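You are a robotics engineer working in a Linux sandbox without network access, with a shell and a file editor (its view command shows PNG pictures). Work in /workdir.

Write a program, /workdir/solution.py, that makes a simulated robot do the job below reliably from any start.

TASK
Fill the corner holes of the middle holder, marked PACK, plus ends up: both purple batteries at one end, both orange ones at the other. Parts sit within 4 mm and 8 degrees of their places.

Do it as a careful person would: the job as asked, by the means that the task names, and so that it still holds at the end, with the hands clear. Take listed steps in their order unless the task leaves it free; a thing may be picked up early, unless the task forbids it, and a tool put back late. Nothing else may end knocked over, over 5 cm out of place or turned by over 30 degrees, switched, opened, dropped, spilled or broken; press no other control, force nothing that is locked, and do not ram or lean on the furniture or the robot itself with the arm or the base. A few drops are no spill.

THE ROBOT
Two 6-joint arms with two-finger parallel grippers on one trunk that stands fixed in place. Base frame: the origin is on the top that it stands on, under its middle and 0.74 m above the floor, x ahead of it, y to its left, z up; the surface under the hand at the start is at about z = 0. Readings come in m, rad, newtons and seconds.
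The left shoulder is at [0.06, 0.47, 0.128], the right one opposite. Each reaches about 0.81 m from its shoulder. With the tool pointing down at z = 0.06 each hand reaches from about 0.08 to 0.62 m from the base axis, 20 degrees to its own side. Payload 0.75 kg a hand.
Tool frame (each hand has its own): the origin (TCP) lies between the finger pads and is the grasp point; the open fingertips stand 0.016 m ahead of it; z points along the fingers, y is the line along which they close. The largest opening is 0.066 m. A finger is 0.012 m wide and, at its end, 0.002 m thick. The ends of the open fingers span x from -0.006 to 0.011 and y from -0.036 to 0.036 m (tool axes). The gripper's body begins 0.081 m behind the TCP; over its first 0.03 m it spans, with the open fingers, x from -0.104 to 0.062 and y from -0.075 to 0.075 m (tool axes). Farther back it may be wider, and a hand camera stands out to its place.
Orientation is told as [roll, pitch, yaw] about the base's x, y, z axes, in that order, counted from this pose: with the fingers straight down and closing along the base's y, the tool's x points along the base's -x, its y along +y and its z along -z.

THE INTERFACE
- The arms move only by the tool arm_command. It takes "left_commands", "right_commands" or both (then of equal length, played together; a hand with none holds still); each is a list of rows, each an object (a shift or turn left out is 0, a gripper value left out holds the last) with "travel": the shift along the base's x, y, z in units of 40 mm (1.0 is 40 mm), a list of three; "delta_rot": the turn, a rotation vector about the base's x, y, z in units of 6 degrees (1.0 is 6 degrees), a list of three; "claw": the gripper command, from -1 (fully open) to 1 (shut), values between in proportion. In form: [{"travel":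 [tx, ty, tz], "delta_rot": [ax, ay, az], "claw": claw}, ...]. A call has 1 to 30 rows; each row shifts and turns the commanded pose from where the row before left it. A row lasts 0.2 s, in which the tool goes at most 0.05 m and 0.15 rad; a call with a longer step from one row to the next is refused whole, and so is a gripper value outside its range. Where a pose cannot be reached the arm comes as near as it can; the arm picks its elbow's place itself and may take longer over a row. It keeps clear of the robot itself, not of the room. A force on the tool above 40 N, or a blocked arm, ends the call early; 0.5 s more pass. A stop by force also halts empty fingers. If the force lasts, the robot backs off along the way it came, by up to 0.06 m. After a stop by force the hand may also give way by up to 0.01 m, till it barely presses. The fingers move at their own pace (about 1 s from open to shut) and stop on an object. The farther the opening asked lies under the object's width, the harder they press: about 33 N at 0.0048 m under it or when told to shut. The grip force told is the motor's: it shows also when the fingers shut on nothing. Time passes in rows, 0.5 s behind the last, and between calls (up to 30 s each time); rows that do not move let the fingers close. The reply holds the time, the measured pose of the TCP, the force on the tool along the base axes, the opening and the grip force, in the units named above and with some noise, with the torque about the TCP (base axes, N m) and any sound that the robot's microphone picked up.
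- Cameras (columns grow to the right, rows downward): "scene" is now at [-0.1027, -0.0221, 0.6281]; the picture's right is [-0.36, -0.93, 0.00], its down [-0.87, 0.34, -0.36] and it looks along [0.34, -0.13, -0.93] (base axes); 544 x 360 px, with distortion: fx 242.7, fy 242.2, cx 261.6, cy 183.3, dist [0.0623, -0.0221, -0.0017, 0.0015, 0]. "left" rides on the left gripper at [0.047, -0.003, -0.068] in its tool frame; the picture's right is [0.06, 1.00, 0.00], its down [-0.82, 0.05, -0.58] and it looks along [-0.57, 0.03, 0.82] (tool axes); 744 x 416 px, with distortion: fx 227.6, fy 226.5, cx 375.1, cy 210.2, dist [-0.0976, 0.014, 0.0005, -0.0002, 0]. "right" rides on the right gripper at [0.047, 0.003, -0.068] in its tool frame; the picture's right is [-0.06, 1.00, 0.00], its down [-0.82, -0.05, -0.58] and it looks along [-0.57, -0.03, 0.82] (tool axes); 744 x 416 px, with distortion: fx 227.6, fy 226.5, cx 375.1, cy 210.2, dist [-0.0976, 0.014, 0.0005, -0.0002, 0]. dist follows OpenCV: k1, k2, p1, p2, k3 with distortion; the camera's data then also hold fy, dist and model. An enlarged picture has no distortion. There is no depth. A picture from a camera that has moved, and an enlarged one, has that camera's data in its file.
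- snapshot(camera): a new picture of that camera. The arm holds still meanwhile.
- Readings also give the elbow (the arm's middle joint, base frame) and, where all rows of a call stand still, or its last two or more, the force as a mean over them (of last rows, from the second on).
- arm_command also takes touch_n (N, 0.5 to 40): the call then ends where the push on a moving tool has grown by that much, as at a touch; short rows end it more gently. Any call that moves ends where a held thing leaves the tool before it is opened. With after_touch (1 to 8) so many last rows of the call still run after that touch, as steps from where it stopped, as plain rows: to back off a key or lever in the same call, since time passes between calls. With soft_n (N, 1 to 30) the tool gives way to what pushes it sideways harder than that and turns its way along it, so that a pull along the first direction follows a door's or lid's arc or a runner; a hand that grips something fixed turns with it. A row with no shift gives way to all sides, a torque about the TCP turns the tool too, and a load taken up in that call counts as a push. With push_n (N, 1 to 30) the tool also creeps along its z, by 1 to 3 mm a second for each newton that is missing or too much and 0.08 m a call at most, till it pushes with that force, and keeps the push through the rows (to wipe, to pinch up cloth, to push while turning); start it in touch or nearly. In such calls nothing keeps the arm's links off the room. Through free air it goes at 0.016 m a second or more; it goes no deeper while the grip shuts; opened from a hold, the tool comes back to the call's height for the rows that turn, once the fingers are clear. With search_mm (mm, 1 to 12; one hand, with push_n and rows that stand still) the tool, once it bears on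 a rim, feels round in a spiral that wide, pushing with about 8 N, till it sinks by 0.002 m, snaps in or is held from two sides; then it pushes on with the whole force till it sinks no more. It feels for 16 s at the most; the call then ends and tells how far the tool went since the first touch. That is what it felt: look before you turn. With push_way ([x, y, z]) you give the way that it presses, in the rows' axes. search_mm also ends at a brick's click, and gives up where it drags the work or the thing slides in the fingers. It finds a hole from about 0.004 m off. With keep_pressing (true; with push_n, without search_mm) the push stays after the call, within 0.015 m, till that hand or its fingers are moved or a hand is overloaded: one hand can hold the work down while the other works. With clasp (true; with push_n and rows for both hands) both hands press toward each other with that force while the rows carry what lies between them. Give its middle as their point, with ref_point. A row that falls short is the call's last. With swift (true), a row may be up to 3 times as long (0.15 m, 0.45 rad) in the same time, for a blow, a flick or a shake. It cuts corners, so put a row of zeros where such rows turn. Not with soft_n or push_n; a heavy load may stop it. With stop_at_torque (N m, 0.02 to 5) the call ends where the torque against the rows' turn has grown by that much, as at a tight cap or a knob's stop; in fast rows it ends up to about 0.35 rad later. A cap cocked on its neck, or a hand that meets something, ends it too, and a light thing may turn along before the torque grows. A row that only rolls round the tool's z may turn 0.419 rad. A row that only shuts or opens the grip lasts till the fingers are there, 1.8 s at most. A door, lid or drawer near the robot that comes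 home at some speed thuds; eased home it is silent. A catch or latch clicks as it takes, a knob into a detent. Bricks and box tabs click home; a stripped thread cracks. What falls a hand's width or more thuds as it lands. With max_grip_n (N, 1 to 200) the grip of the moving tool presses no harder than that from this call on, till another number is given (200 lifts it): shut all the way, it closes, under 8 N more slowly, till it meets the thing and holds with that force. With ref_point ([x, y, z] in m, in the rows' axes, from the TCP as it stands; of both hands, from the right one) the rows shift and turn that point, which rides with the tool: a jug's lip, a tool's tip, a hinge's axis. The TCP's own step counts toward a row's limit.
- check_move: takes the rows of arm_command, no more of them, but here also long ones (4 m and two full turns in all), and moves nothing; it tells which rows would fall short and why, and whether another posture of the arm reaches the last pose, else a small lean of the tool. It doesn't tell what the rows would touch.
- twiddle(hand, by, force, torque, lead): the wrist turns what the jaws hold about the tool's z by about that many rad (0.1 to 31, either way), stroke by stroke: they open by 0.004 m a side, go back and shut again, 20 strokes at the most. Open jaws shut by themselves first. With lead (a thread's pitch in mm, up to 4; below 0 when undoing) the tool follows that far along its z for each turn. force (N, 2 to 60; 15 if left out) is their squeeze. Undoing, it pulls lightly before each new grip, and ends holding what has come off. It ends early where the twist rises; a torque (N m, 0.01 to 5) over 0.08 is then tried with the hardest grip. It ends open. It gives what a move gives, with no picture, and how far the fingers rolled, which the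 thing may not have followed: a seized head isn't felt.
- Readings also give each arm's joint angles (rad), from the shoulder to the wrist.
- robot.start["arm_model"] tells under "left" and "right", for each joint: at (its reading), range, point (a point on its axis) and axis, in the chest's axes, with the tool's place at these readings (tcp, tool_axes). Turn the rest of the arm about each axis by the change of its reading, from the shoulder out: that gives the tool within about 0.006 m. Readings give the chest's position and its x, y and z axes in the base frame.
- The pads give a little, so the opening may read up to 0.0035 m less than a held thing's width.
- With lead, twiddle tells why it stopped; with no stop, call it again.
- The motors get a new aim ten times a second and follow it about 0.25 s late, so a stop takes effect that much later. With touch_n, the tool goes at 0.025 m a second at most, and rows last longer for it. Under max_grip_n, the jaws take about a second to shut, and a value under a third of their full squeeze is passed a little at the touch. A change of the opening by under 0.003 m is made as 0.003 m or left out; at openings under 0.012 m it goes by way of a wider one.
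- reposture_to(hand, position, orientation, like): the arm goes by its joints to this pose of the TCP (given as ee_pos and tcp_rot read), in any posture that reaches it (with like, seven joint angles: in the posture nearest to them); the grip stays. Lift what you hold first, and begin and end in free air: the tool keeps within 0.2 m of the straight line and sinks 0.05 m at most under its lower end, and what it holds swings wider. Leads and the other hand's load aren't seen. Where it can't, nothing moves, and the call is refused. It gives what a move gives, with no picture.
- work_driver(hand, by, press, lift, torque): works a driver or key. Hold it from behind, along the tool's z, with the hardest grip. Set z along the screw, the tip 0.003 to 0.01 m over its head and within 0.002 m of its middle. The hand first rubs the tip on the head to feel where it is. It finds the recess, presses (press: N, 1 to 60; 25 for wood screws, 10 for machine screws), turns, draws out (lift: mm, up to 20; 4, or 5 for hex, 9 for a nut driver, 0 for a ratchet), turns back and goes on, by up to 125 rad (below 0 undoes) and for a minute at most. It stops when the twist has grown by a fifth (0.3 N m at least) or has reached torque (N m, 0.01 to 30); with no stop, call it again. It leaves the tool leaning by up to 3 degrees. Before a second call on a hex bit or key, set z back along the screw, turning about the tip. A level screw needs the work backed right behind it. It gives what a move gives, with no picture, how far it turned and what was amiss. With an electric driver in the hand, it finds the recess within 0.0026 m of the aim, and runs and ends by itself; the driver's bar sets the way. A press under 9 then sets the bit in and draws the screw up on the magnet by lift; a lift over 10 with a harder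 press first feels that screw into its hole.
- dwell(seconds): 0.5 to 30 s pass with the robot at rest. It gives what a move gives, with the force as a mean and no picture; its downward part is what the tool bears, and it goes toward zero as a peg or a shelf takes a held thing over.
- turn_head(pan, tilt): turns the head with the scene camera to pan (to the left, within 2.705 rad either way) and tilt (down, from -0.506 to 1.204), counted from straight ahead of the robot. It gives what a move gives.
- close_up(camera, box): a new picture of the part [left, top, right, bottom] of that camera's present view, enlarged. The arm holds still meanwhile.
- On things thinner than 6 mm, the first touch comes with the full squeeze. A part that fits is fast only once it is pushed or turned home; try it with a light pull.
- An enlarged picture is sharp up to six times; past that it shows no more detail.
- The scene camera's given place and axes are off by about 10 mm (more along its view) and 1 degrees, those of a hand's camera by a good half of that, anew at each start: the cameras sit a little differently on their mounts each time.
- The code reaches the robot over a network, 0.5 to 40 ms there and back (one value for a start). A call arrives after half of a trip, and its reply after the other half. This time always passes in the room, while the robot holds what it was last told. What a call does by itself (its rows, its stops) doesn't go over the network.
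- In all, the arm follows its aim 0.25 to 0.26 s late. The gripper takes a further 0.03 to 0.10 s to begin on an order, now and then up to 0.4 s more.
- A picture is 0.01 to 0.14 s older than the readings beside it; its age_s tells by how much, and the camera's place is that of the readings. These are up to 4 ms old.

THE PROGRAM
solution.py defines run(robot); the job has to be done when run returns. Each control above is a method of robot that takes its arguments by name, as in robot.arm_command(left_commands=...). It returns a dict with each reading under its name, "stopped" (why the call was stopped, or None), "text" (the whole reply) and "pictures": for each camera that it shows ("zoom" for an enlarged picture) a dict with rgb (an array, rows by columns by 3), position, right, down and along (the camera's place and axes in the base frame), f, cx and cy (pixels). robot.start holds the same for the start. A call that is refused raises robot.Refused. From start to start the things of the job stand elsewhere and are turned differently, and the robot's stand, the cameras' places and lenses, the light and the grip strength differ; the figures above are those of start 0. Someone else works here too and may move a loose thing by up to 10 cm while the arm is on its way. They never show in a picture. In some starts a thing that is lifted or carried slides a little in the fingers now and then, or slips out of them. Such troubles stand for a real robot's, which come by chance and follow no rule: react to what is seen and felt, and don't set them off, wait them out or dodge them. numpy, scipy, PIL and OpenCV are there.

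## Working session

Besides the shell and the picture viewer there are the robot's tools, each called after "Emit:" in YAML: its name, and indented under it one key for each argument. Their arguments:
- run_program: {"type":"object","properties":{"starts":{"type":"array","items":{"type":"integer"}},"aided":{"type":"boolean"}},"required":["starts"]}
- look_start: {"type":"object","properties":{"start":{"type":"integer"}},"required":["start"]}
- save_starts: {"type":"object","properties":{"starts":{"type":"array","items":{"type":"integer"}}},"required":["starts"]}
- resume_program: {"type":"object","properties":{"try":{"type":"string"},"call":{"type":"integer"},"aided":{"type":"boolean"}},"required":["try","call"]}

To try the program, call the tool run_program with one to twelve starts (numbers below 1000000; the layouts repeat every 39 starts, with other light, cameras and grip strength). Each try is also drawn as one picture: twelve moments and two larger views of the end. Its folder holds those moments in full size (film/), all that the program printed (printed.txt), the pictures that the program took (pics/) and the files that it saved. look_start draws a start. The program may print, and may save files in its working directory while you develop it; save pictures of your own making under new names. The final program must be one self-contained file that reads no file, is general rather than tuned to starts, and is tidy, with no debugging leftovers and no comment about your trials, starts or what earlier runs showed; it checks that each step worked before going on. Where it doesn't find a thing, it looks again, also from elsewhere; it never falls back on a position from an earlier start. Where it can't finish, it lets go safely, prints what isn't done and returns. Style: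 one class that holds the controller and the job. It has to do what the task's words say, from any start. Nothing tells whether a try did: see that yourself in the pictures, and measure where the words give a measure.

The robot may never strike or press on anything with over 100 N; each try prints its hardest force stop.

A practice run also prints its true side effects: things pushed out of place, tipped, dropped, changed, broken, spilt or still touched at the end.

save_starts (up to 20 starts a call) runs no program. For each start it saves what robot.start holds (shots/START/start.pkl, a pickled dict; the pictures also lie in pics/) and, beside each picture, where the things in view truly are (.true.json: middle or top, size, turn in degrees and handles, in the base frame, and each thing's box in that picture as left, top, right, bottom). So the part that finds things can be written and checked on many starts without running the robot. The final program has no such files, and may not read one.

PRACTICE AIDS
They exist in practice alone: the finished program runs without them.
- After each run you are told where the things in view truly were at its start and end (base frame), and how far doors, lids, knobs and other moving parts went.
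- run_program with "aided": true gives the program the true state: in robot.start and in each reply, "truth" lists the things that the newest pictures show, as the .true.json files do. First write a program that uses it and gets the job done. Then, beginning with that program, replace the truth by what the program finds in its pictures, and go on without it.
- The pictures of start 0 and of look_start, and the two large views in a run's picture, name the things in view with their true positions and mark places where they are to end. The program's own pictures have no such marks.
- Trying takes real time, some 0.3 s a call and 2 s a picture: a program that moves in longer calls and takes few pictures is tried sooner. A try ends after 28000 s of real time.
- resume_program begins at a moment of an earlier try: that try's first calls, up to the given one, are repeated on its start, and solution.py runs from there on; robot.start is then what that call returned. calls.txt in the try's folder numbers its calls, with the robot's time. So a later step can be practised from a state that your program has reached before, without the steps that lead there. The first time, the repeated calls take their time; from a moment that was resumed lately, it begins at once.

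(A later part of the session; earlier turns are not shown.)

```bash
cd /workdir && cat src/25_arm.py src/30_control.py
```

```text
# ---------------------------------------------------------------- arm kinematics

WRIST_BEND = 4


def arm_chain(model, chest):
    """The six turning joints of an arm, in the base frame."""
    used = [k for k, axis in enumerate(model["axis"]) if any(axis)]
    take = lambda key: np.array(model[key], float)[used]
    return SimpleNamespace(used=used, at=take("at"), range=take("range"), points=take("point") + chest,
                           axes=unit(take("axis")), tcp=np.array(model["tcp"]) + chest,
                           tool=Rotation.from_matrix(np.transpose(model["tool_axes"])).as_matrix())


def forward(arm, joints):
    """Place and axes of the tool, and its Jacobian."""
    rotation, shift, axes, points = np.eye(3), np.zeros(3), [], []
    for axis, point, angle in zip(arm.axes, arm.points, joints - arm.at):
        axes.append(rotation @ axis)
        points.append(rotation @ point + shift)
        step = turn(axis * angle)
        shift, rotation = shift + rotation @ (point - step @ point), rotation @ step
    place = rotation @ arm.tcp + shift
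    return place, rotation @ arm.tool, np.c_[np.cross(axes, place - np.array(points)), axes].T


def inverse(arm, place, axes, joints):
    """The joint angles near `joints` that give this pose, or None if there are none."""
    for _ in range(60):
        now, now_axes, jacobian = forward(arm, joints)
        error = np.r_[place - now, rotvec_of(axes @ now_axes.T)]
        if abs(error).max() < 1e-6:
            return joints
        step = np.linalg.solve(jacobian.T @ jacobian + 1e-7 * np.eye(6), jacobian.T @ error)
        joints = joints + step * min(1.0, 0.3 / abs(step).max())
    return None


def tool_axes(yaw, tilt=0.0):
    """Fingers down, the camera looking along yaw; tilt swings the fingertips that way."""
    return turn(yaw * UP) @ turn([0.0, -tilt, 0.0]) @ FINGERS_DOWN


def between(start, end, step, angle_step):
    """Poses along the straight way from one pose to another, the last included."""
    shift, spin = end[0] - start[0], rotvec_of(end[1] @ start[1].T)
    count = max(1, int(np.ceil(max(np.linalg.norm(shift) / step, np.linalg.norm(spin) / angle_step))))
    return [(start[0] + shift * k / count, turn(spin * k / count) @ start[1]) for k in range(1, count + 1)]


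def through(stops):
    """Poses at a travelling pace along straight ways from stop to stop."""
    return [pose for start, end in zip(stops, stops[1:]) for pose in between(start, end, 0.03, 0.12)]


def rows_through(poses):
    """The command rows that lead from the first of these poses through the others."""
    return [{"travel": ((end[0] - start[0]) / 0.04).tolist(),
             "delta_rot": (np.degrees(rotvec_of(end[1] @ start[1].T)) / 6).tolist()}
            for start, end in zip(poses, poses[1:])]


# ---------------------------------------------------------------- room to move

def new_grip(opening, yaw=0.0, tilt=0.0, along=0.0, width=2 * RADIUS):
    """A way to take a battery: how the open hand stands, where along it, and how wide it is there."""
    return SimpleNamespace(opening=opening, yaw=yaw, tilt=tilt, along=along, width=width)


def finger_points(opening):
    """Points on the tapering fingers, in the tool frame."""
    return np.array([[x, side * (opening / 2 + y), TIP_AHEAD - back]
                     for back in np.arange(0.0, 0.07, 0.006) for side in (-1, 1)
                     for x in np.linspace(-0.005 - 0.348 * back, 0.005 + 0.21 * back, 3)
                     for y in np.linspace(0.0, 0.002 + 0.436 * back, 3)])


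def body_points():
    """Points on the gripper's body and its camera, in the tool frame."""
    half = np.array([[0.062, 0.025], [0.03, 0.075], [-0.03, 0.075], [-0.104, 0.03]])
    rim = chain(np.vstack([half, half[::-1] * [1, -1], half[:1]]), 0.02)[:, 0]
    return np.array([[x, y, z] for z in (-0.081, -0.115, -0.15) for x, y in np.vstack([rim, rim / 2])]
                    + [[0.047, 0.0, -0.063]])


BODY_POINTS = body_points()


def gap_to_rod(points, start, end, radius):
    along = np.clip((points - start) @ (end - start) / np.sum((end - start) ** 2), 0, 1)
    return np.linalg.norm(points - start - along[:, None] * (end - start), axis=1).min() - radius


def gap_to_posts(points, places, radius, top):
    aside = np.linalg.norm(points[:, None, :2] - np.reshape(places, (-1, 2)), axis=2).min(1, initial=1.0)
    return np.hypot(np.maximum(aside - radius, 0), np.maximum(points[:, 2] - top, 0)).min()


def gap_to_holder(points, holder):
    local = base_to_holder(holder, points)
    return np.linalg.norm(np.maximum(np.c_[abs(local[:, :2]) - TOP_HALF, local[:, 2] - TOP], 0), axis=1).min()


def gap_to_trunk(points):
    """The distance to the mast, its foot and the two shoulders."""
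    shoulders = [[0.06, 0.47], [0.06, -0.47]]
    return min(gap_to_rod(points, np.array([0.008, 0.0, 0.0]), np.array([-0.11, 0.0, 0.4]), 0.032),
               gap_to_posts(points, [0.0, 0.0], 0.053, 0.025),
               gap_to_posts(points, shoulders, 0.1, 0.022),
               gap_to_posts(points, shoulders, 0.055, 0.15))


# ---------------------------------------------------------------- the robot

class BatteryPacker:
    """Controls the two arms and does the job. A step that did not work raises RuntimeError."""

    ROUNDS = 30
    OPEN = 0.066
    STRADDLE = 0.032
    LOOSE = 0.025
    GRIP_HEIGHT = 0.038
    HOVER = 0.14
    SLANTING = new_grip(STRADDLE, tilt=np.radians(45), along=0.003)
    LEAN = np.radians(14)
    TWIST = np.radians(10)
    PLAY = np.array([0.002, 0.011, 0.004, 0.003, 0.003, 0.002])

    def __init__(self, robot):
        self.robot = robot
        self.reading = robot.start
        self.lenses = robot.start["pictures"]
        self.gains = {name: np.ones(3, np.float32) for name in self.lenses}
        self.hands = [self.new_hand(name) for name in ("left", "right")]
        self.holders, self.batteries, self.clutter = [], [], np.zeros((0, 2))
        self.pack = None
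        self.wanted = {}
        self.filled = set()
        self.tried = []

    # ------------------------------------------------------------ readings

    def new_hand(self, name):
        arm = arm_chain(self.reading["arm_model"][name], np.array(self.reading["chest position"]))
        picture = self.lenses[name]
        mount = (arm.tool.T @ (picture["position"] - arm.tcp), camera_axes(picture) @ arm.tool)
        return SimpleNamespace(name=name, side=1 if name == "left" else -1, arm=arm, shoulder=arm.points[0][:2],
                               joints=arm.at, aim=arm.at, slack=np.zeros(6), read=(arm.tcp, arm.tool),
                               given_mount=mount, mount=mount, calibrated=False,
                               lean=np.eye(3), offset=np.zeros(3), usual=(np.eye(3), np.zeros(3)), held=None)

    @staticmethod
    def note_pose(hand, place, axes):
        hand.read = (place, axes)
        joints = inverse(hand.arm, place, axes, hand.joints)
        hand.joints = hand.joints if joints is None else joints

    def note(self, reply):
        self.reading = reply
        for hand in self.hands:
            hand.joints = np.array(reply[hand.name + "_joint angles"])[hand.arm.used]
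            axes = Rotation.from_euler("xyz", reply[hand.name + "_tcp_rot"]).as_matrix() @ FINGERS_DOWN
            self.note_pose(hand, np.array(reply[hand.name + "_ee_pos"]), axes)

    @staticmethod
    def pose(hand):
        """Where the tool is believed to be: its reading, put right by what its camera saw."""
        return hand.read[0] + hand.offset, hand.lean @ hand.read[1]

    def opening(self, hand):
        return self.reading[hand.name + "_gripper_width"]

    def carried(self, hand):
        """The held battery in the base frame."""
        place, axes = self.pose(hand)
        return new_battery(hand.held.colour, place + axes @ hand.held.foot, axes @ hand.held.axis)

    # ------------------------------------------------------------ moving

    @staticmethod
    def joints_for(hand, pose, near):
        joints = inverse(hand.arm, pose[0] - hand.offset, hand.lean.T @ pose[1], near)
        if joints is None or abs(joints - near).max() > 0.7:
            return None
        return joints if np.all((joints > hand.arm.range[:, 0]) & (joints < hand.arm.range[:, 1])) else None

    def send(self, hand, aims):
        """Command these joint angles one after the other."""
        poses = [forward(hand.arm, hand.aim)[:2]]
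        for aim in aims:
            poses += between(poses[-1], forward(hand.arm, aim)[:2], 0.048, 0.145)
        rows, hand.aim = rows_through(poses), aims[-1]
        for first in range(0, len(rows), 30):
            self.note(self.robot.arm_command(**{hand.name + "_commands": rows[first:first + 30]}))
            if self.reading["stopped"]:
                hand.aim, hand.slack = hand.joints, np.zeros(6)
                raise RuntimeError(f"the {hand.name} arm was stopped: {self.reading['stopped']}")
        if hand.held and self.opening(hand) < RADIUS:
            raise RuntimeError(f"the {hand.held.colour} battery slipped out of the fingers")

    def follow(self, hand, poses):
        """Go through these poses, leading each joint by the play that its friction causes."""
        expected, goal, slack = hand.joints, hand.joints, hand.slack
        sag, aims = hand.aim - hand.slack - hand.joints, []
        for pose in poses:
            goal = self.joints_for(hand, pose, goal)
            if goal is None:
                raise RuntimeError(f"the {hand.name} hand cannot reach {pose[0].round(3)}")
            turning = abs(goal - expected) > 0.0012
            slack = np.where(turning, np.sign(goal - expected) * self.PLAY, slack)
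            expected = np.where(turning, goal, expected)
            aims.append(expected + sag + slack)
        hand.slack = slack
        self.send(hand, aims)

    def move(self, hand, place, axes=None, step=0.02):
        now = self.pose(hand)
        self.follow(hand, between(now, (np.asarray(place), now[1] if axes is None else axes), step, 0.08))

    def rise(self, hand, height, step=0.01):
        self.move(hand, self.pose(hand)[0] + height * UP, step=step)

    def steer(self, hand, shift, spin=(0.0, 0.0, 0.0), step=0.002):
        """Shift the held battery's foot, and turn the battery about it."""
        axes = turn(spin) @ self.pose(hand)[1]
        self.move(hand, self.carried(hand).foot + shift - axes @ hand.held.foot, axes, step)

    def nudge(self, hand, shift, twist=0.0):
        """Shift the held battery's foot sideways by the wrist alone, which has little friction."""
        place, axes, jacobian = forward(hand.arm, hand.joints)
        at_foot = jacobian[:3] + np.cross(jacobian[3:].T, axes @ hand.held.foot).T
        change = np.zeros(6)
        change[3:5] = np.linalg.lstsq(at_foot[:2, 3:5], shift[:2], rcond=0.1)[0]
        slack = np.where(abs(change) > 0.001, np.sign(change) * self.PLAY, hand.slack)
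        change, hand.slack = change + slack - hand.slack, slack
        rolls = twist * np.array([1, -1, 1, -1, 0] if twist else [0])
        self.send(hand, [hand.aim + change * min(1.0, (k + 1) / 2 if twist else 1.0) + np.r_[np.zeros(5), roll]
                         for k, roll in enumerate(rolls)])

    def lower_to_touch(self, hand, most):
        """Sink in small steps until the hand comes no lower, then take the push off."""
        free_lead, stalled = hand.aim - hand.joints, 0
        for _ in range(int(most / 0.002)):
            height = hand.read[0][2]
            self.rise(hand, -0.003)
            stalled = stalled + 1 if height - hand.read[0][2] < 0.0012 else 0
            if stalled == 3:
                return self.send(hand, [hand.joints + free_lead])
        raise RuntimeError("found nothing to set the battery on")

    def set_grip(self, hand, opening):
        claw = float(np.clip(1 - 2 * opening / self.OPEN, -1, 1))
        for _ in range(3):
            self.note(self.robot.arm_command(**{hand.name + "_commands": [{"claw": claw}]}))
            if abs(self.opening(hand) - opening) < 0.004 or self.reading[hand.name + "_grip_force"] > 8:
                return

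    # ------------------------------------------------------------ finding ways

    @staticmethod
    def stretch(hand, place):
        return np.linalg.norm(place[:2] - hand.shoulder)

    def drawn_in(self, hand, place):
        """The place, drawn toward the shoulder if a hand that points down could not get there."""
        most = np.sqrt(0.585 ** 2 - (place[2] + 0.07) ** 2)
        return np.r_[hand.shoulder + (place[:2] - hand.shoulder) * min(1.0, most / self.stretch(hand, place)), place[2]]

    def room(self, pose, opening):
        """How far a hand at this pose stays from the trunk and from everything on the table."""
        body = pose[0] + BODY_POINTS @ pose[1].T
        points = np.vstack([body, pose[0] + finger_points(opening) @ pose[1].T])
        return min([gap_to_trunk(points), gap_to_posts(body, self.clutter, 0.015, 0.08), body[:, 2].min() - 0.005]
                   + [gap_to_holder(points, holder) for holder in self.holders]
                   + [gap_to_rod(points, *ends_of(battery), RADIUS) for battery in self.batteries + self.seated()])

    def is_passable(self, hand, stops):
        """Whether the arm can go straight from stop to stop: wrist bent, clear of its limits and of the trunk."""
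        stops = [self.pose(hand)] + stops
        poses, joints = through(stops), hand.joints
        for pose in poses:
            joints = self.joints_for(hand, pose, joints)
            if joints is None or joints[WRIST_BEND] < min(0.3, hand.joints[WRIST_BEND] - 0.02):
                return False
        if np.any((joints < hand.arm.range[:, 0] + 0.15) | (joints > hand.arm.range[:, 1] - 0.15)):
            return False
        gaps = [gap_to_trunk(place + BODY_POINTS @ axes.T) for place, axes in stops[:1] + poses]
        if min(gaps) < min(0.02, gaps[0], gaps[-1]) - 0.002:
            return False
        return "short" not in self.robot.check_move(**{hand.name + "_commands": rows_through(stops)})["text"]

    def travel(self, hand, pose, then=()):
        """Go to a pose over the tops of all things, if a way leads there and on through `then`."""
        here = self.pose(hand)
        points = np.vstack([BODY_POINTS, [TIP_AHEAD * UP], *([ends_of(hand.held)] if hand.held else [])])
        tops = [ends_of(battery)[:, 2].max() for battery in self.batteries] + [FLOOR + LENGTH]
        hanging = max(-(points @ axes[2]).min() for axes in (here[1], pose[1], FINGERS_DOWN))
        safe = max(tops) + 0.025 + hanging
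        start, end = (self.drawn_in(hand, np.r_[place[:2], max(place[2], safe)]) for place in (here[0], pose[0]))
        out, back = (np.r_[max(place[0], 0.2), place[1:]] for place in (start, end))
        middle = (out + back) / 2
        untwisted = middle, tool_axes(bearing(middle[:2] - hand.shoulder))
        for detour in ([], [untwisted], [(out, here[1]), untwisted, (back, pose[1])]):
            stops = [(start, here[1]), *detour, (end, pose[1]), pose]
            if self.is_passable(hand, stops + list(then)):
                self.follow(hand, through([here] + stops))
                return True
        return False

    def hover(self, hand, place, yaw):
        """Bring the tool to a place, pointing down and turned as near to this yaw as can be."""
        return any(self.travel(hand, (self.drawn_in(hand, np.asarray(place)), tool_axes(yaw + off)))
                   for off in np.radians([0, 30, -30, 60, -60, 90, -90, 135, -135]))

    def unwind(self, hand, place):
        """Go by the joints to a place, pointing down, from a posture that no straight way leads out of."""
        here = self.pose(hand)[0]
        if here[2] < 0.15:
            self.move(hand, self.drawn_in(hand, np.r_[here[:2], 0.17]))
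        like = np.zeros(7)
        like[hand.arm.used] = inverse(hand.arm, place, FINGERS_DOWN, hand.arm.at)
        self.note(self.robot.reposture_to(hand=hand.name, position=place.tolist(), orientation=[0.0, 0.0, 0.0],
                                          like=like.tolist()))
        arrived = np.linalg.norm(hand.read[0] - place) < 0.03
        hand.aim = inverse(hand.arm, place, FINGERS_DOWN, hand.joints) if arrived else hand.joints
        hand.slack = np.zeros(6)

    def park(self, hand):
        place = np.array([0.33, 0.45 * hand.side, 0.22])
        if np.linalg.norm(self.pose(hand)[0] - place) > 0.04 and not self.hover(hand, place, 0.0):
            self.unwind(hand, place)

    # ------------------------------------------------------------ looking

    def box_round(self, camera, rays):
        """The part of a camera's picture that holds these directions (camera axes)."""
        lens = self.lenses[camera]
        xy = np.clip(rays[:, :2] / np.maximum(rays[:, 2:], 0.02), -2.0, 2.0)
        square = np.minimum((xy ** 2).sum(1, keepdims=True), 4.0)
        k1, k2 = lens.get("dist", (0.0, 0.0))[:2]
        where = xy * (1 + k1 * square + k2 * square ** 2) * lens["f"] + [lens["cx"], lens["cy"]]
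        size = np.array(lens["rgb"].shape[1::-1])
        half = size * np.clip((np.ptp(where, axis=0) / size).max(), 1 / 6, 1) / 2
        middle = np.clip((where.min(0) + where.max(0)) / 2, half, size - half)
        return np.rint(np.r_[middle - half, middle + half]).astype(int).tolist()

    def picture(self, camera, box):
        shot = self.robot.close_up(camera=camera, box=box)["pictures"]["zoom"]
        return SimpleNamespace(rgb=shot["rgb"].astype(np.float32) * self.gains[camera], f=shot["f"],
                               centre=np.array([shot["cx"], shot["cy"]]), eye=np.array(shot["position"]),
                               axes=camera_axes(shot))

    def look(self, hand, points, margin):
        """A close picture of these points (base frame) and a margin round them."""
        place, axes = self.pose(hand)
        rays = ((np.atleast_2d(points) - place) @ axes - hand.mount[0]) @ hand.mount[1].T
        corners = margin * np.array([[1, 1, 0], [-1, -1, 0]])
        view = self.picture(hand.name, self.box_round(hand.name, (rays[:, None] + corners).reshape(-1, 3)))
        axes = view.axes.T @ hand.given_mount[1]
        self.note_pose(hand, view.eye - axes @ hand.given_mount[0], axes)
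        return self.placed(hand, view)

    def placed(self, hand, view):
        """A hand camera's view from where the tool is now believed to be."""
        place, axes = self.pose(hand)
        return SimpleNamespace(**{**vars(view), "eye": place + axes @ hand.mount[0], "axes": hand.mount[1] @ axes.T})

    @staticmethod
    def from_tool(hand, view):
        """A hand camera's view, told in the tool frame."""
        return SimpleNamespace(**{**vars(view), "eye": hand.mount[0], "axes": hand.mount[1]})

    def adopt(self, hand, found):
        """Take over the lean and height that a fit has told; the thing keeps its place by the tool."""
        axes = found.view.axes.T @ hand.mount[1]
        place = found.view.eye - axes @ hand.mount[0]
        shift = np.r_[(self.pose(hand)[0] - place)[:2], 0.0]
        lean, offset = axes @ hand.read[1].T, place + shift - hand.read[0]
        if np.linalg.norm(rotvec_of(lean)) > 0.22 or abs(offset[2]) > 0.028:
            raise RuntimeError(f"the {hand.name} camera's view does not agree with the arm's readings")
        hand.lean, hand.offset = lean, offset
        found.view = moved(found.view, shift=shift)
        if hasattr(found, "xy"):
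            found.xy = found.xy + shift[:2]
        else:
            found.foot = found.foot + shift
        return found

    def balance(self, camera, view):
        """Set a camera's colour gains from a view that shows mostly table."""
        red, _, blue = pixel_rows = view.rgb.reshape(-1, 3)[::7].T
        change = np.float32(TABLE_RGB / np.median(pixel_rows[:, (red > 1.2 * blue) & (red > 0.5 * np.median(red))], axis=1))
        self.gains[camera] = self.gains[camera] * change
        view.rgb *= change

    def calibrate(self, hand):
        """Find the hand camera's true place from the open fingertips, with the table behind them."""
        self.set_grip(hand, self.OPEN)
        for x, y in ((0.27, 0.12), (0.22, 0.22), (0.33, 0.03), (0.2, 0.08)):
            if self.hover(hand, [x, y * hand.side, 0.16], 0.0):
                place, axes = self.pose(hand)
                tips = finger_outline(self.opening(hand))[:, 0]
                view = self.from_tool(hand, self.look(hand, place + tips @ axes.T, 0.02))
                self.balance(hand.name, view)
                spin, shift, share = fit_mount(view, self.opening(hand))
                if share > 0.88:
                    hand.mount, hand.calibrated = (view.eye + shift, view.axes @ spin.T), True
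                    return
        raise RuntimeError(f"the {hand.name} camera does not show the fingertips clearly")
```

```bash
cd /workdir && sed -n 1,300p src/40_job.py
```

```text
    # ------------------------------------------------------------ knowing where things are

    def survey(self):
        """Move the arms aside and find the holders and batteries with the head camera."""
        for hand in self.hands:
            self.park(hand)
        self.note(self.robot.turn_head(pan=0.0, tilt=1.204))
        width, height = np.array(self.lenses["scene"]["rgb"].shape[1::-1]) // 3
        tiles = [self.picture("scene", [int(v) for v in (left, top, left + width, top + height)])
                 for top in (height // 2, height // 2 + height - 2) for left in (2, width, 2 * width - 2)]
        plan = plan_view(tiles, np.array([-0.1, -0.58]), np.array([0.55, 0.58]), 0.0009)
        self.balance("scene", plan)
        self.holders = seek_holders(plan, np.array([0.2, 0.0]), np.array([0.28, 0.5]))[:3]
        self.name_pack()
        self.batteries = find_batteries(plan, self.holders, self.seated())
        places = clutter(plan)
        for holder in self.holders:
            places = places[np.linalg.norm(places - holder.xy, axis=1) > 0.1]
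        for battery in self.batteries:
            places = places[np.linalg.norm(places - middle_of(battery)[:2], axis=1) > 0.05]
        self.clutter = places[(places[:, 0] > 0.2) & (abs(places[:, 1]) < 0.52)]
        self.look_around()
        if not self.pack:
            raise RuntimeError("did not find the three holders")
        self.wanted = self.wanted or self.share_out_ends()

    def sees_all(self):
        colours = [battery.colour for battery in self.batteries + self.seated()]
        return self.pack and all(colours.count(colour) >= 2 for colour in COLOURS)

    def look_around(self):
        """Search with the hand cameras, from the far side, for what the head does not see."""
        for x, y, yaw in ((0.2, 0.06, 2.6), (0.2, 0.28, 2.6), (0.06, 0.2, 1.0), (0.3, 0.2, 0.0)):
            for hand in self.hands:
                if not self.sees_all() and self.hover(hand, [x, y * hand.side, 0.22], -yaw * hand.side):
                    self.set_grip(hand, self.OPEN)
                    place = self.pose(hand)[0] * [1, 1, 0]
                    self.notice(hand, self.look(hand, place, 0.25), place, 0.2)
                    self.name_pack()
                    self.park(hand)

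    def notice(self, hand, view, place, reach):
        """Take over the things that a hand camera shows round a place; returns the batteries."""
        for guess in seek_holders(view, place, reach, 0.5):
            holder = fit_holder(view, guess, (0.07, 0.01), 0.004, self.covers(hand))
            if holder.score < 0.72:
                continue
            known = min(self.holders, key=lambda old: np.linalg.norm(old.xy - holder.xy), default=None)
            if known and np.linalg.norm(known.xy - holder.xy) < 0.12:
                known.xy, known.yaw = holder.xy, known.yaw + wrap(holder.yaw - known.yaw, np.pi)
            else:
                self.holders.append(holder)
        seen = [battery for battery in find_batteries(view, self.holders, self.seated())
                if np.linalg.norm((middle_of(battery) - place)[:2]) < reach]
        for battery in seen:
            self.forget(battery, 0.055)
        self.batteries += seen
        return seen

    def forget(self, battery, within):
        """Strike the known battery nearest to this one from the list."""
        known = nearest(self.batteries, battery, within)
        self.batteries = [other for other in self.batteries if other is not known]

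    def name_pack(self):
        """PACK is the holder between the other two; later, the one that stands nearest to where it stood."""
        if self.pack:
            pack = min(self.holders, key=lambda one: np.linalg.norm(one.xy - self.pack.xy), default=self.pack)
            pack = pack if np.linalg.norm(pack.xy - self.pack.xy) < 0.14 else self.pack
            pack.yaw, self.pack = self.pack.yaw + wrap(pack.yaw - self.pack.yaw, np.pi), pack
            self.holders = [pack] + [one for one in self.holders if one is not pack]
        elif len(self.holders) >= 3:
            three = self.holders[:3]
            self.pack = min(three, key=lambda one: sum(np.linalg.norm(one.xy - other.xy) for other in three))

    def share_out_ends(self):
        """The colour for each corner hole: each colour gets the end of PACK nearer to its batteries."""
        side = sum(base_to_holder(self.pack, battery.foot)[0] * (1 if battery.colour == COLOURS[0] else -1)
                   for battery in self.batteries)
        return {hole: COLOURS[int((HOLES[hole, 0] > 0) != (side > 0))] for hole in CORNERS}

    def foot_in(self, hole):
        return holder_to_base(self.pack, HOLES[hole]) * [1, 1, 0] + FLOOR * UP

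    def seat_of(self, hole):
        """The battery that belongs in a corner hole, as it stands there."""
        return new_battery(self.wanted[hole], self.foot_in(hole), UP, TOP - FLOOR)

    def seated(self):
        return [self.seat_of(hole) for hole in self.filled]

    def next_hole(self, colour):
        """The free hole of this colour that lies farthest from the trunk."""
        free = [hole for hole in CORNERS if self.wanted[hole] == colour and hole not in self.filled]
        return max(free, key=lambda hole: self.foot_in(hole)[0], default=None)

    def tries_at(self, place):
        return sum(np.linalg.norm((place - earlier)[:2]) < 0.03 for earlier in self.tried)

    def next_battery(self):
        """The loose battery to take next: one on PACK first, one that gave trouble last."""
        def rank(battery):
            middle = middle_of(battery)
            on_pack = np.all(abs(base_to_holder(self.pack, middle)[:2]) < TOP_HALF + 0.004)
            return self.tries_at(middle) - 3 * on_pack + (battery.score < 0.5) + 0.5 * (not is_upright(battery))

        needed = [battery for battery in self.batteries if self.next_hole(battery.colour) is not None]
        return min(needed, key=rank, default=None)

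    def reaches_pack(self, hand):
        return all(self.stretch(hand, self.foot_in(hole)) < 0.575 for hole in CORNERS)

    def free_spots(self, hand, reach):
        """Bare spots within this reach, the best first: roomy, near, and open to a hand that reaches PACK."""
        taken = np.vstack([self.clutter] + [middle_of(battery)[:2] for battery in self.batteries]
                          + [holder_to_base(holder, HOLES * 1.8)[:, :2] for holder in self.holders])
        spots = [spot for spot in np.mgrid[0.18:0.41:0.025, -0.4:0.41:0.025].reshape(2, -1).T
                 if 0.28 < self.stretch(hand, spot) < reach]
        placers = [one for one in self.hands if self.reaches_pack(one)]

        def merit(spot):
            room = np.linalg.norm(taken - spot, axis=1).min()
            handy = any(self.stretch(one, spot) < 0.555 for one in placers)
            return min(room, 0.15) + 0.08 * handy - 0.1 * np.linalg.norm(spot - self.pose(hand)[0][:2])

        return sorted(spots, key=merit, reverse=True)[:30]

    # ------------------------------------------------------------ taking a battery

    def sight(self, hand, battery, margin=0.013, either_way=False):
        """Measure a resting battery with the hand camera."""
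        view = self.look(hand, ends_of(battery), margin)
        found = fit_battery(view, battery, (0.04, 0.006), 0.004)
        if found.score < 0.65 or either_way:
            sought = seek_battery(view, battery, margin, either_way)
            found = sought if sought.score > found.score + 0.05 else found
        if found.score < 0.45:
            raise RuntimeError(f"lost sight of the {battery.colour} battery")
        return self.adopt(hand, found)

    def inspect(self, hand, battery):
        """Hover over where the head saw a battery and find out how it and its neighbours rest."""
        self.set_grip(hand, self.OPEN)
        hand.lean, hand.offset = hand.usual
        place = middle_of(battery) * [1, 1, 0]
        if not self.hover(hand, place + self.HOVER * UP, 0.0):
            raise RuntimeError(f"found no way to the {battery.colour} battery")
        view = self.look(hand, place + TOP * UP, 0.085)
        battery = nearest(self.notice(hand, view, place, 0.11), battery, 0.11)
        if not battery:
            raise RuntimeError("the battery is no longer where the head saw it")
        guesses = look_alikes(view, battery) if is_upright(battery) else [battery]
        found = max((fit_battery(view, guess, (0.07, 0.01), 0.004) for guess in guesses),
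                    key=lambda fit: fit.score + 0.3 * is_borne(fit, self.holders)
                    - ((hand.offset[2] + fit.raised) / 0.025) ** 2)
        if found.score < 0.4:
            raise RuntimeError(f"cannot make out how the {battery.colour} battery rests")
        found = self.adopt(hand, found)
        self.notice(hand, found.view, place, 0.11)
        self.forget(found, 0.02)
        return found

    def grip_pose(self, battery, grip):
        """The tool's pose for a grip; its yaw counts from the way a lying battery's minus end points."""
        if is_upright(battery):
            axes = tool_axes(grip.yaw, grip.tilt)
            return battery.foot + self.GRIP_HEIGHT * UP - PADS_AHEAD * axes[:, 2], axes
        axes = tool_axes(bearing(-battery.axis) + grip.yaw, grip.tilt)
        tips = middle_of(battery) + grip.along * battery.axis + (0.005 * np.sin(grip.tilt) - RADIUS + 0.002) * UP
        return tips - TIP_AHEAD * axes[:, 2], axes

    def approach(self, hand, battery, grips):
        """Go over the battery for the grip that leaves most room; returns that grip, or None."""
        def merit(grip):
            place, axes = self.grip_pose(battery, grip)
            room = min(self.room((place + rise * UP, axes), grip.opening + 0.002) for rise in (0.0, 0.015, 0.03))
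            turned = np.linalg.norm(rotvec_of(axes @ FINGERS_DOWN.T))
            awkward = 0.001 * turned + 0.018 * abs(grip.tilt) + 0.3 * grip.width
            return min(room, 0.02) - awkward if room > 0.001 else -1.0

        for value, grip in sorted(((merit(grip), grip) for grip in grips), key=lambda entry: -entry[0]):
            place, axes = self.grip_pose(battery, grip)
            if value > -1.0 and self.travel(hand, (place + 0.045 * UP, axes), [(place, axes)]):
                return grip
        return None

    def grasp(self, hand, battery, grip):
        """Come down round the battery under the camera's eye, and shut the fingers on it."""
        self.set_grip(hand, grip.opening)
        for rise, within in ((0.027, 0.003), (0.0, 0.0022)):
            for _ in range(4):
                place, axes = self.grip_pose(battery, grip)
                self.move(hand, place + rise * UP, axes, 0.008)
                battery = self.sight(hand, battery)
                miss = self.grip_pose(battery, grip)[0] + rise * UP - self.pose(hand)[0]
                if abs(miss).max() < within:
                    break
            if abs(miss).max() > 0.005:
                raise RuntimeError(f"could not bring the fingers round the {battery.colour} battery")
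        place, axes = self.pose(hand)
        self.set_grip(hand, 0.0)
        if not -0.005 < self.opening(hand) - grip.width < 0.003:
            raise RuntimeError(f"the fingers did not shut squarely on the {battery.colour} battery")
        middle, axis = (middle_of(battery) - place) @ axes * [1, 0, 1], battery.axis @ axes
        axis = unit(axis * [1, 0, 1]) if grip.width < LENGTH else axis
        hand.held = new_battery(battery.colour, middle - LENGTH / 2 * axis, axis)
        self.rise(hand, battery.hidden + 0.012, 0.004)

    def track_held(self, hand, view, hidden=0.0, trust=0.1):
        """Measure the battery in the fingers anew; the old place stands unless a new one fits better."""
        view = self.from_tool(hand, view)
        unmoved, found = (fit_held(view, hand.held, reach, hidden) for reach in (0.0004, 0.002))
        if found.score < 0.65:
            fits = [fit_held(view, shifted_in_pads(hand.held, slid, swung), 0.003, hidden)
                    for slid in np.arange(-0.02, 0.013, 0.004) for swung in np.radians([0, -8, 8, -17, 17])]
            found = fit_held(view, max([found] + fits, key=lambda fit: fit.score), 0.001, hidden)
        if found.score > max(0.45, unmoved.score + trust):
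            hand.held = found
        return max(found.score, unmoved.score) > 0.45

    def check_held(self, hand):
        return self.track_held(hand, self.look(hand, ends_of(self.carried(hand)), 0.022), trust=-1.0)

    @staticmethod
    def holds_well(hand):
        """Whether the battery points straight out of the fingers, and far enough to go into a hole."""
        return hand.held.axis[2] < -0.97 and 0.038 < hand.held.foot[2] < 0.058

    def let_go(self, hand, opening):
        self.set_grip(hand, opening)
        hand.held = None
        self.rise(hand, 0.04, 0.006)

    def laying_poses(self, hand, standing):
        """Poses that put the held battery on the table, those with most room now and for the next grip first.

        A slanting hand needs a way at right angles to its arm, so a lying battery is laid along that.
        """
        straight = hand.held.axis[2] < -0.9
        options = []
        for spot, angle in product(self.free_spots(hand, 0.54 if straight else 0.43), (90, -90, 60, -60, 120, -120)):
            yaw = bearing(spot - hand.shoulder) + np.radians(angle) * hand.side
            axes = tool_axes(yaw if standing else yaw - bearing(FINGERS_DOWN @ hand.held.axis))
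            axis = UP if standing else heading(yaw)
            axes = turn(swing(axes @ hand.held.axis, axis)) @ axes
            middle = np.r_[spot, LENGTH / 2 if standing else RADIUS]
            pose = middle - axes @ middle_of(hand.held), axes
            rooms = [self.room(pose, self.opening(hand) + 0.02)] * 2
            if not standing:
                ways = (new_battery(hand.held.colour, middle - LENGTH / 2 * way, way) for way in (axis, -axis))
                rooms = [min(rooms[0], self.room(self.grip_pose(way, self.SLANTING), self.STRADDLE)) for way in ways]
            if rooms[0] > 0.002:
                options.append((np.minimum(rooms, 0.02) @ [2.0, 1.0], pose))
        return [pose for _, pose in sorted(options, key=lambda option: -round(option[0], 2))]

    def set_down(self, hand):
        """Put the held battery on a free spot: standing if the grip allows that, else lying."""
        standing = hand.held.axis[2] < -0.45
        if not any(self.travel(hand, (place + 0.018 * UP, axes), [(place, axes)])
                   for place, axes in self.laying_poses(hand, standing)[:40]):
            self.park(hand)
            raise RuntimeError("found no way to a free spot")
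        if standing and self.check_held(hand):
            self.steer(hand, np.zeros(3), swing(self.carried(hand).axis, UP))
        self.lower_to_touch(hand, 0.05)
        self.let_go(hand, min(self.opening(hand) + 0.02, self.OPEN))

    def face_plus_end(self, hand, battery):
        """Slant the hand behind a lying battery's plus end; returns the battery and whether that could be done."""
        minus_seen = False
        for _ in range(2):
            if self.approach(hand, battery, [self.SLANTING]):
                battery = self.sight(hand, battery, 0.04, either_way=True)
                minus_seen = end_face(battery.view, battery, "minus")[1] > 0
                if not minus_seen:
                    return battery, shows_plus(battery)
            elif minus_seen:
                break
            else:
                battery = turned_on_table(battery, np.pi)
        return battery, False

    def stand_up(self, hand, battery):
        """Stand a lying battery on its minus end; where there is no room for that, lay it in the open."""
        battery, faced = self.face_plus_end(hand, battery)
        grip = self.SLANTING
        if not faced:
            across = [new_grip(self.LOOSE, yaw, along=along) for yaw in (0.0, np.pi) for along in (0.0, -0.014, 0.014)]
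            by_ends = [new_grip(self.OPEN, yaw, width=LENGTH) for yaw in (-np.pi / 2, np.pi / 2)]
            grip = self.approach(hand, battery, across + by_ends)
            if not grip:
                raise RuntimeError(f"there is no room for the fingers round the {battery.colour} battery")
            battery = self.sight(hand, battery, 0.035)
        self.grasp(hand, battery, grip)
        self.set_down(hand)

    def take(self, hand, battery):
        """Take a standing battery by its plus end."""
        tilts = np.radians([0] if battery.hidden else [0, -25, 25])
        grip = self.approach(hand, battery, [new_grip(self.STRADDLE, yaw, tilt) for tilt in tilts
```

```bash
cd /workdir && sed -n 301,600p src/40_job.py; cat src/90_run.py
```

```text
                                             for yaw in np.radians(range(0, 360, 15))])
        if not grip:
            raise RuntimeError(f"there is no room for the hand round the {battery.colour} battery")
        battery = self.sight(hand, battery, 0.025)
        if not shows_plus(battery):
            raise RuntimeError(f"the {battery.colour} battery does not show its plus end")
        self.grasp(hand, battery, grip)
        if not self.check_held(hand):
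            raise RuntimeError("cannot make out the battery in the fingers")

    # ------------------------------------------------------------ filling a hole

    def hand_covers(self, hand):
        """The fingers and what they hold, as bodies that hide things from the hand's camera."""
        place, axes = self.pose(hand)
        fingers = finger_points(self.opening(hand))
        return ([place + fingers[side * fingers[:, 1] > 0] @ axes.T for side in (-1, 1)]
                + ([body_of(self.carried(hand))] if hand.held else []))

    def covers(self, hand):
        """The bodies that may hide parts of PACK from a hand's camera."""
        return self.hand_covers(hand) + [body_of(battery) for battery in self.seated()]

    def measure_pack(self, hand, view, reach):
        """Fit PACK in a hand camera's view, searching within reach if it is not where it was."""
        covers = self.covers(hand)
        found = fit_holder(view, self.pack, (0.05, 0.01), 0.003, covers)
        if found.score < 0.75:
            fits = [found, fit_holder(view, self.pack, (0.07, 0.01), 0.007, covers)]
            for guess in seek_holders(view, self.pack.xy, reach, 0.3)[:2]:
                guess.yaw = self.pack.yaw + wrap(guess.yaw - self.pack.yaw, np.pi)
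                fits.append(fit_holder(view, guess, (0.07, 0.01), 0.004, covers))
            found = max(fits, key=lambda fit: fit.score)
        if found.score < 0.5:
            raise RuntimeError("lost sight of PACK")
        found = self.adopt(hand, found)
        self.pack.xy, self.pack.yaw = found.xy, found.yaw

    def occupants(self, hand, view):
        """The colour that stands in each corner hole of PACK, or None; holes that are hidden are left out."""
        shown = {}
        for hole in CORNERS:
            points = ring(self.foot_in(hole) + SHOULDER * UP, UP, 0.0055)
            points = points[in_sight(view, points, self.hand_covers(hand))]
            if len(points) > 20:
                shown[hole] = next((colour for colour in COLOURS if share_of(view, colour, points) > 0.25), None)
        return shown

    def view_pack(self, hand):
        """Look at PACK from beyond it, where the fingers do not hide it; returns what its corners hold.

        PACK looks alike from both ends, so the batteries in it tell which end is which.
        """
        yaw = wrap(self.pack.yaw - np.pi / 2, np.pi)
        if not self.hover(hand, np.r_[self.pack.xy, self.HOVER] + 0.05 * heading(yaw), yaw):
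            raise RuntimeError("found no way to PACK")
        view = self.look(hand, np.r_[self.pack.xy, TOP], 0.1)
        self.measure_pack(hand, view, 0.11)
        hand.usual = hand.lean, hand.offset
        shown = self.occupants(hand, self.placed(hand, view))
        turned = {len(HOLES) - 1 - hole: colour for hole, colour in shown.items()}
        as_is, as_turned = (sum(one.get(hole) == self.wanted[hole] for hole in self.filled) for one in (shown, turned))
        if as_turned > as_is:
            self.pack.yaw, shown = self.pack.yaw + np.pi, turned
        self.filled = {hole for hole in self.filled if shown.get(hole, self.wanted[hole]) == self.wanted[hole]}
        return shown

    def watch(self, hand, hole):
        """Where the held battery's foot is from the middle of a hole's rim, and the battery's axis."""
        points = np.vstack([holder_to_base(self.pack, HOLES), ends_of(self.carried(hand))])
        view = self.look(hand, points, 0.014)
        self.measure_pack(hand, view, 0.03)
        if not self.track_held(hand, view, max(TOP - self.carried(hand).foot[2], 0.0)):
            raise RuntimeError("cannot make out the battery in the fingers")
        battery = self.carried(hand)
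        return battery.foot - holder_to_base(self.pack, HOLES[hole]), battery.axis

    def carry_over(self, hand, hole):
        """Bring the held battery over its hole, with the fingers closing along the holder."""
        for _ in range(3):
            rim = holder_to_base(self.pack, HOLES[hole])
            square = wrap(self.pack.yaw - np.pi / 2, np.pi)
            for yaw in square + np.radians([0, 25, -25, 180, 155, 205, 50, -50]):
                axes = turn(swing(tool_axes(yaw) @ hand.held.axis, UP)) @ tool_axes(yaw)
                high, low = (rim + rise * UP - axes @ hand.held.foot for rise in (0.049, FLOOR - TOP))
                if (gap_to_trunk(low + BODY_POINTS @ axes.T) > 0.005
                        and self.travel(hand, (high, axes), [(low, axes)])):
                    break
            else:
                raise RuntimeError("found no way to PACK")
            self.measure_pack(hand, self.look(hand, np.r_[self.pack.xy, TOP], 0.1), 0.11)
            if np.linalg.norm(holder_to_base(self.pack, HOLES[hole]) - rim) < 0.03:
                return
        raise RuntimeError("PACK does not stay in its place")

    def line_up(self, hand, hole, frame):
        """Hold the battery leaning, with its low edge just over the hole."""
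        leaning = turn(self.LEAN * frame[1]) @ UP
        goal, within = np.array([-0.0015, 0.0, 0.0055]), np.array([0.001, 0.0007, 0.0025])
        battery = self.carried(hand)
        foot, axis = battery.foot - holder_to_base(self.pack, HOLES[hole]), battery.axis
        if foot[2] > 0.03:
            self.steer(hand, np.r_[-foot[:2], 0.0], step=0.01)
            self.steer(hand, (goal + 0.008 * UP) @ frame - foot * UP, swing(axis, leaning), 0.008)
        for tries in range(12):
            foot, axis = self.watch(hand, hole)
            if not self.holds_well(hand):
                raise RuntimeError("the battery has shifted too far in the fingers")
            miss, spin = goal - frame @ foot, swing(axis, leaning)
            crooked = np.linalg.norm(spin) > 0.05
            if crooked or abs(miss[2]) > within[2] or abs(miss).max() > 0.005:
                self.steer(hand, miss @ frame, spin * crooked, 0.003)
            elif np.any(abs(miss) > within * (1 + 0.08 * tries)):
                self.nudge(hand, (miss * (abs(miss) > 0.7 * within)) @ frame)
            else:
                return foot
        raise RuntimeError("could not hold the battery still over its hole")

    def thread(self, hand, hole):
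        """Dip the leaning battery's low edge into the hole and twist it to and fro; True once it slips in."""
        toward = unit(np.r_[hand.shoulder - self.foot_in(hole)[:2], 0.0])
        frame = np.array([toward, np.cross(UP, toward), UP])
        self.steer(hand, (-0.002 - self.line_up(hand, hole, frame)[2]) * UP)
        for tries in range(9):
            ahead, aside, height = frame @ self.watch(hand, hole)[0]
            if height < -0.0035:
                return True
            if not -0.006 < ahead < 0.0018 or abs(aside) > 0.003:
                return False
            if tries % 2:
                self.steer(hand, -0.002 * UP)
            else:
                shift = [max(-0.0005 - ahead, 0.0), -aside * (abs(aside) > 0.0006), 0.0]
                self.nudge(hand, shift @ frame, self.TWIST)
        return False

    def seat(self, hand, hole):
        """Right the threaded battery and lower it; True once it has been let go at the bottom."""
        battery = self.carried(hand)
        aside = (holder_to_base(self.pack, HOLES[hole]) - battery.foot) * [1, 1, 0]
        self.steer(hand, aside - 0.008 * UP, swing(battery.axis, UP))
        depth = -self.watch(hand, hole)[0][2]
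        if depth < 0.007:
            self.nudge(hand, np.zeros(3), self.TWIST)
            depth = -self.watch(hand, hole)[0][2]
        for _ in range(3):
            left = min(TOP - FLOOR - 0.002, hand.held.foot[2] - TIP_AHEAD - 0.005) - depth
            if depth < 0.007 or left < 0.0025:
                break
            self.steer(hand, -min(left, 0.012) * UP, step=0.003)
            depth = -self.watch(hand, hole)[0][2]
        if depth > 0.014:
            self.let_go(hand, self.LOOSE)
        return depth > 0.014

    def confirm(self, hand, hole):
        """See from above that the hole holds its battery, down, upright and with the plus end up."""
        seat = self.seat_of(hole)
        view = self.look(hand, np.vstack([holder_to_base(self.pack, HOLES), ends_of(seat)]), 0.016)
        self.measure_pack(hand, view, 0.03)
        seat, view = self.seat_of(hole), self.placed(hand, view)
        found = fit_battery(view, seat, (0.002, 0.004), 0.002)
        miss = found.foot - seat.foot - (found.view.eye - view.eye)
        if found.score < 0.45 or abs(miss).max() > 0.003 or not shows_plus(found):
            raise RuntimeError(f"the {seat.colour} battery does not sit in its hole")
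        self.filled.add(hole)

    def insert(self, hand):
        shown = self.view_pack(hand)
        hole = self.next_hole(hand.held.colour)
        if shown.get(hole):
            raise RuntimeError("the hole is not empty")
        self.carry_over(hand, hole)
        for _ in range(4):
            if self.thread(hand, hole) and self.seat(hand, hole):
                return self.confirm(hand, hole)
            self.rise(hand, TOP + 0.015 - self.carried(hand).foot[2], 0.003)
        raise RuntimeError("the battery did not find its hole")

    # ------------------------------------------------------------ the job

    def bring(self, battery):
        """Take one battery a step further: into its hole if it stands, else onto its foot."""
        start, seat = middle_of(battery), self.foot_in(self.next_hole(battery.colour))
        hands = sorted((hand for hand in self.hands if 0.09 < self.stretch(hand, start) < 0.64),
                       key=lambda hand: max(self.stretch(hand, start), self.stretch(hand, seat)))
        if not hands:
            raise RuntimeError(f"the {battery.colour} battery is out of reach")
        hand = hands[self.tries_at(start) // 2 % len(hands)]
        self.tried.append(start)
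        battery = self.inspect(hand, battery)
        for hole in CORNERS:
            if battery.hidden and nearest([battery], self.seat_of(hole), 0.008):
                return self.confirm(hand, hole)
        if not is_upright(battery):
            return self.stand_up(hand, battery)
        self.take(hand, battery)
        if self.stretch(hand, seat) < 0.575 and self.holds_well(hand):
            self.insert(hand)
        else:
            self.set_down(hand)

    def recover(self, hand):
        """After a setback: draw the hand up and set down what it still holds."""
        if hand.held and self.opening(hand) < RADIUS:
            hand.held = None
        if not hand.held and self.pose(hand)[0][2] < 0.1 and RADIUS < self.opening(hand) < self.LOOSE - 0.004:
            self.set_grip(hand, self.LOOSE)
        if self.pose(hand)[0][2] < 0.1:
            self.rise(hand, 0.045, 0.005)
        if hand.held:
            self.set_down(hand)

    def attempt(self, step, *arguments):
        """Try a step; tell what went wrong instead of raising it."""
        try:
            return step(*arguments)
        except (RuntimeError, self.robot.Refused) as trouble:
            print("Setback:", trouble)
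            return False

    def final_check(self):
        """See all four batteries in their holes at once, and take the hand away."""
        hand = min(self.hands, key=lambda one: self.stretch(one, self.pack.xy))
        self.set_grip(hand, self.OPEN)
        self.view_pack(hand)
        self.park(hand)
        if len(self.filled) < len(CORNERS):
            raise RuntimeError("a battery is no longer in its hole")
        return True

    def one_round(self):
        """Look at the table and deal with one battery; True once nothing is left to do."""
        for hand in self.hands:
            if not hand.calibrated:
                self.calibrate(hand)
                self.park(hand)
        self.survey()
        if len(self.filled) == len(CORNERS):
            return self.final_check()
        battery = self.next_battery()
        if not battery:
            raise RuntimeError("found no battery for the holes that are still empty")
        self.bring(battery)
        return None

    def work(self):
        for hand in self.hands:
            self.attempt(self.park, hand)
        for _ in range(self.ROUNDS):
            outcome = self.attempt(self.one_round)
            if outcome:
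                print("Done: all four corner holes of PACK hold their batteries, plus ends up.")
                return
            for hand in self.hands if outcome is False else ():
                any(self.attempt(self.recover, hand) is None for _ in range(3))
        for hand in self.hands:
            self.attempt(self.park, hand)
        missing = [self.wanted[hole] for hole in self.wanted if hole not in self.filled] or ["any"]
        print("Not done: no battery is seated in the corner holes for:", ", ".join(missing))


def run(robot):
    BatteryPacker(robot).work()
```

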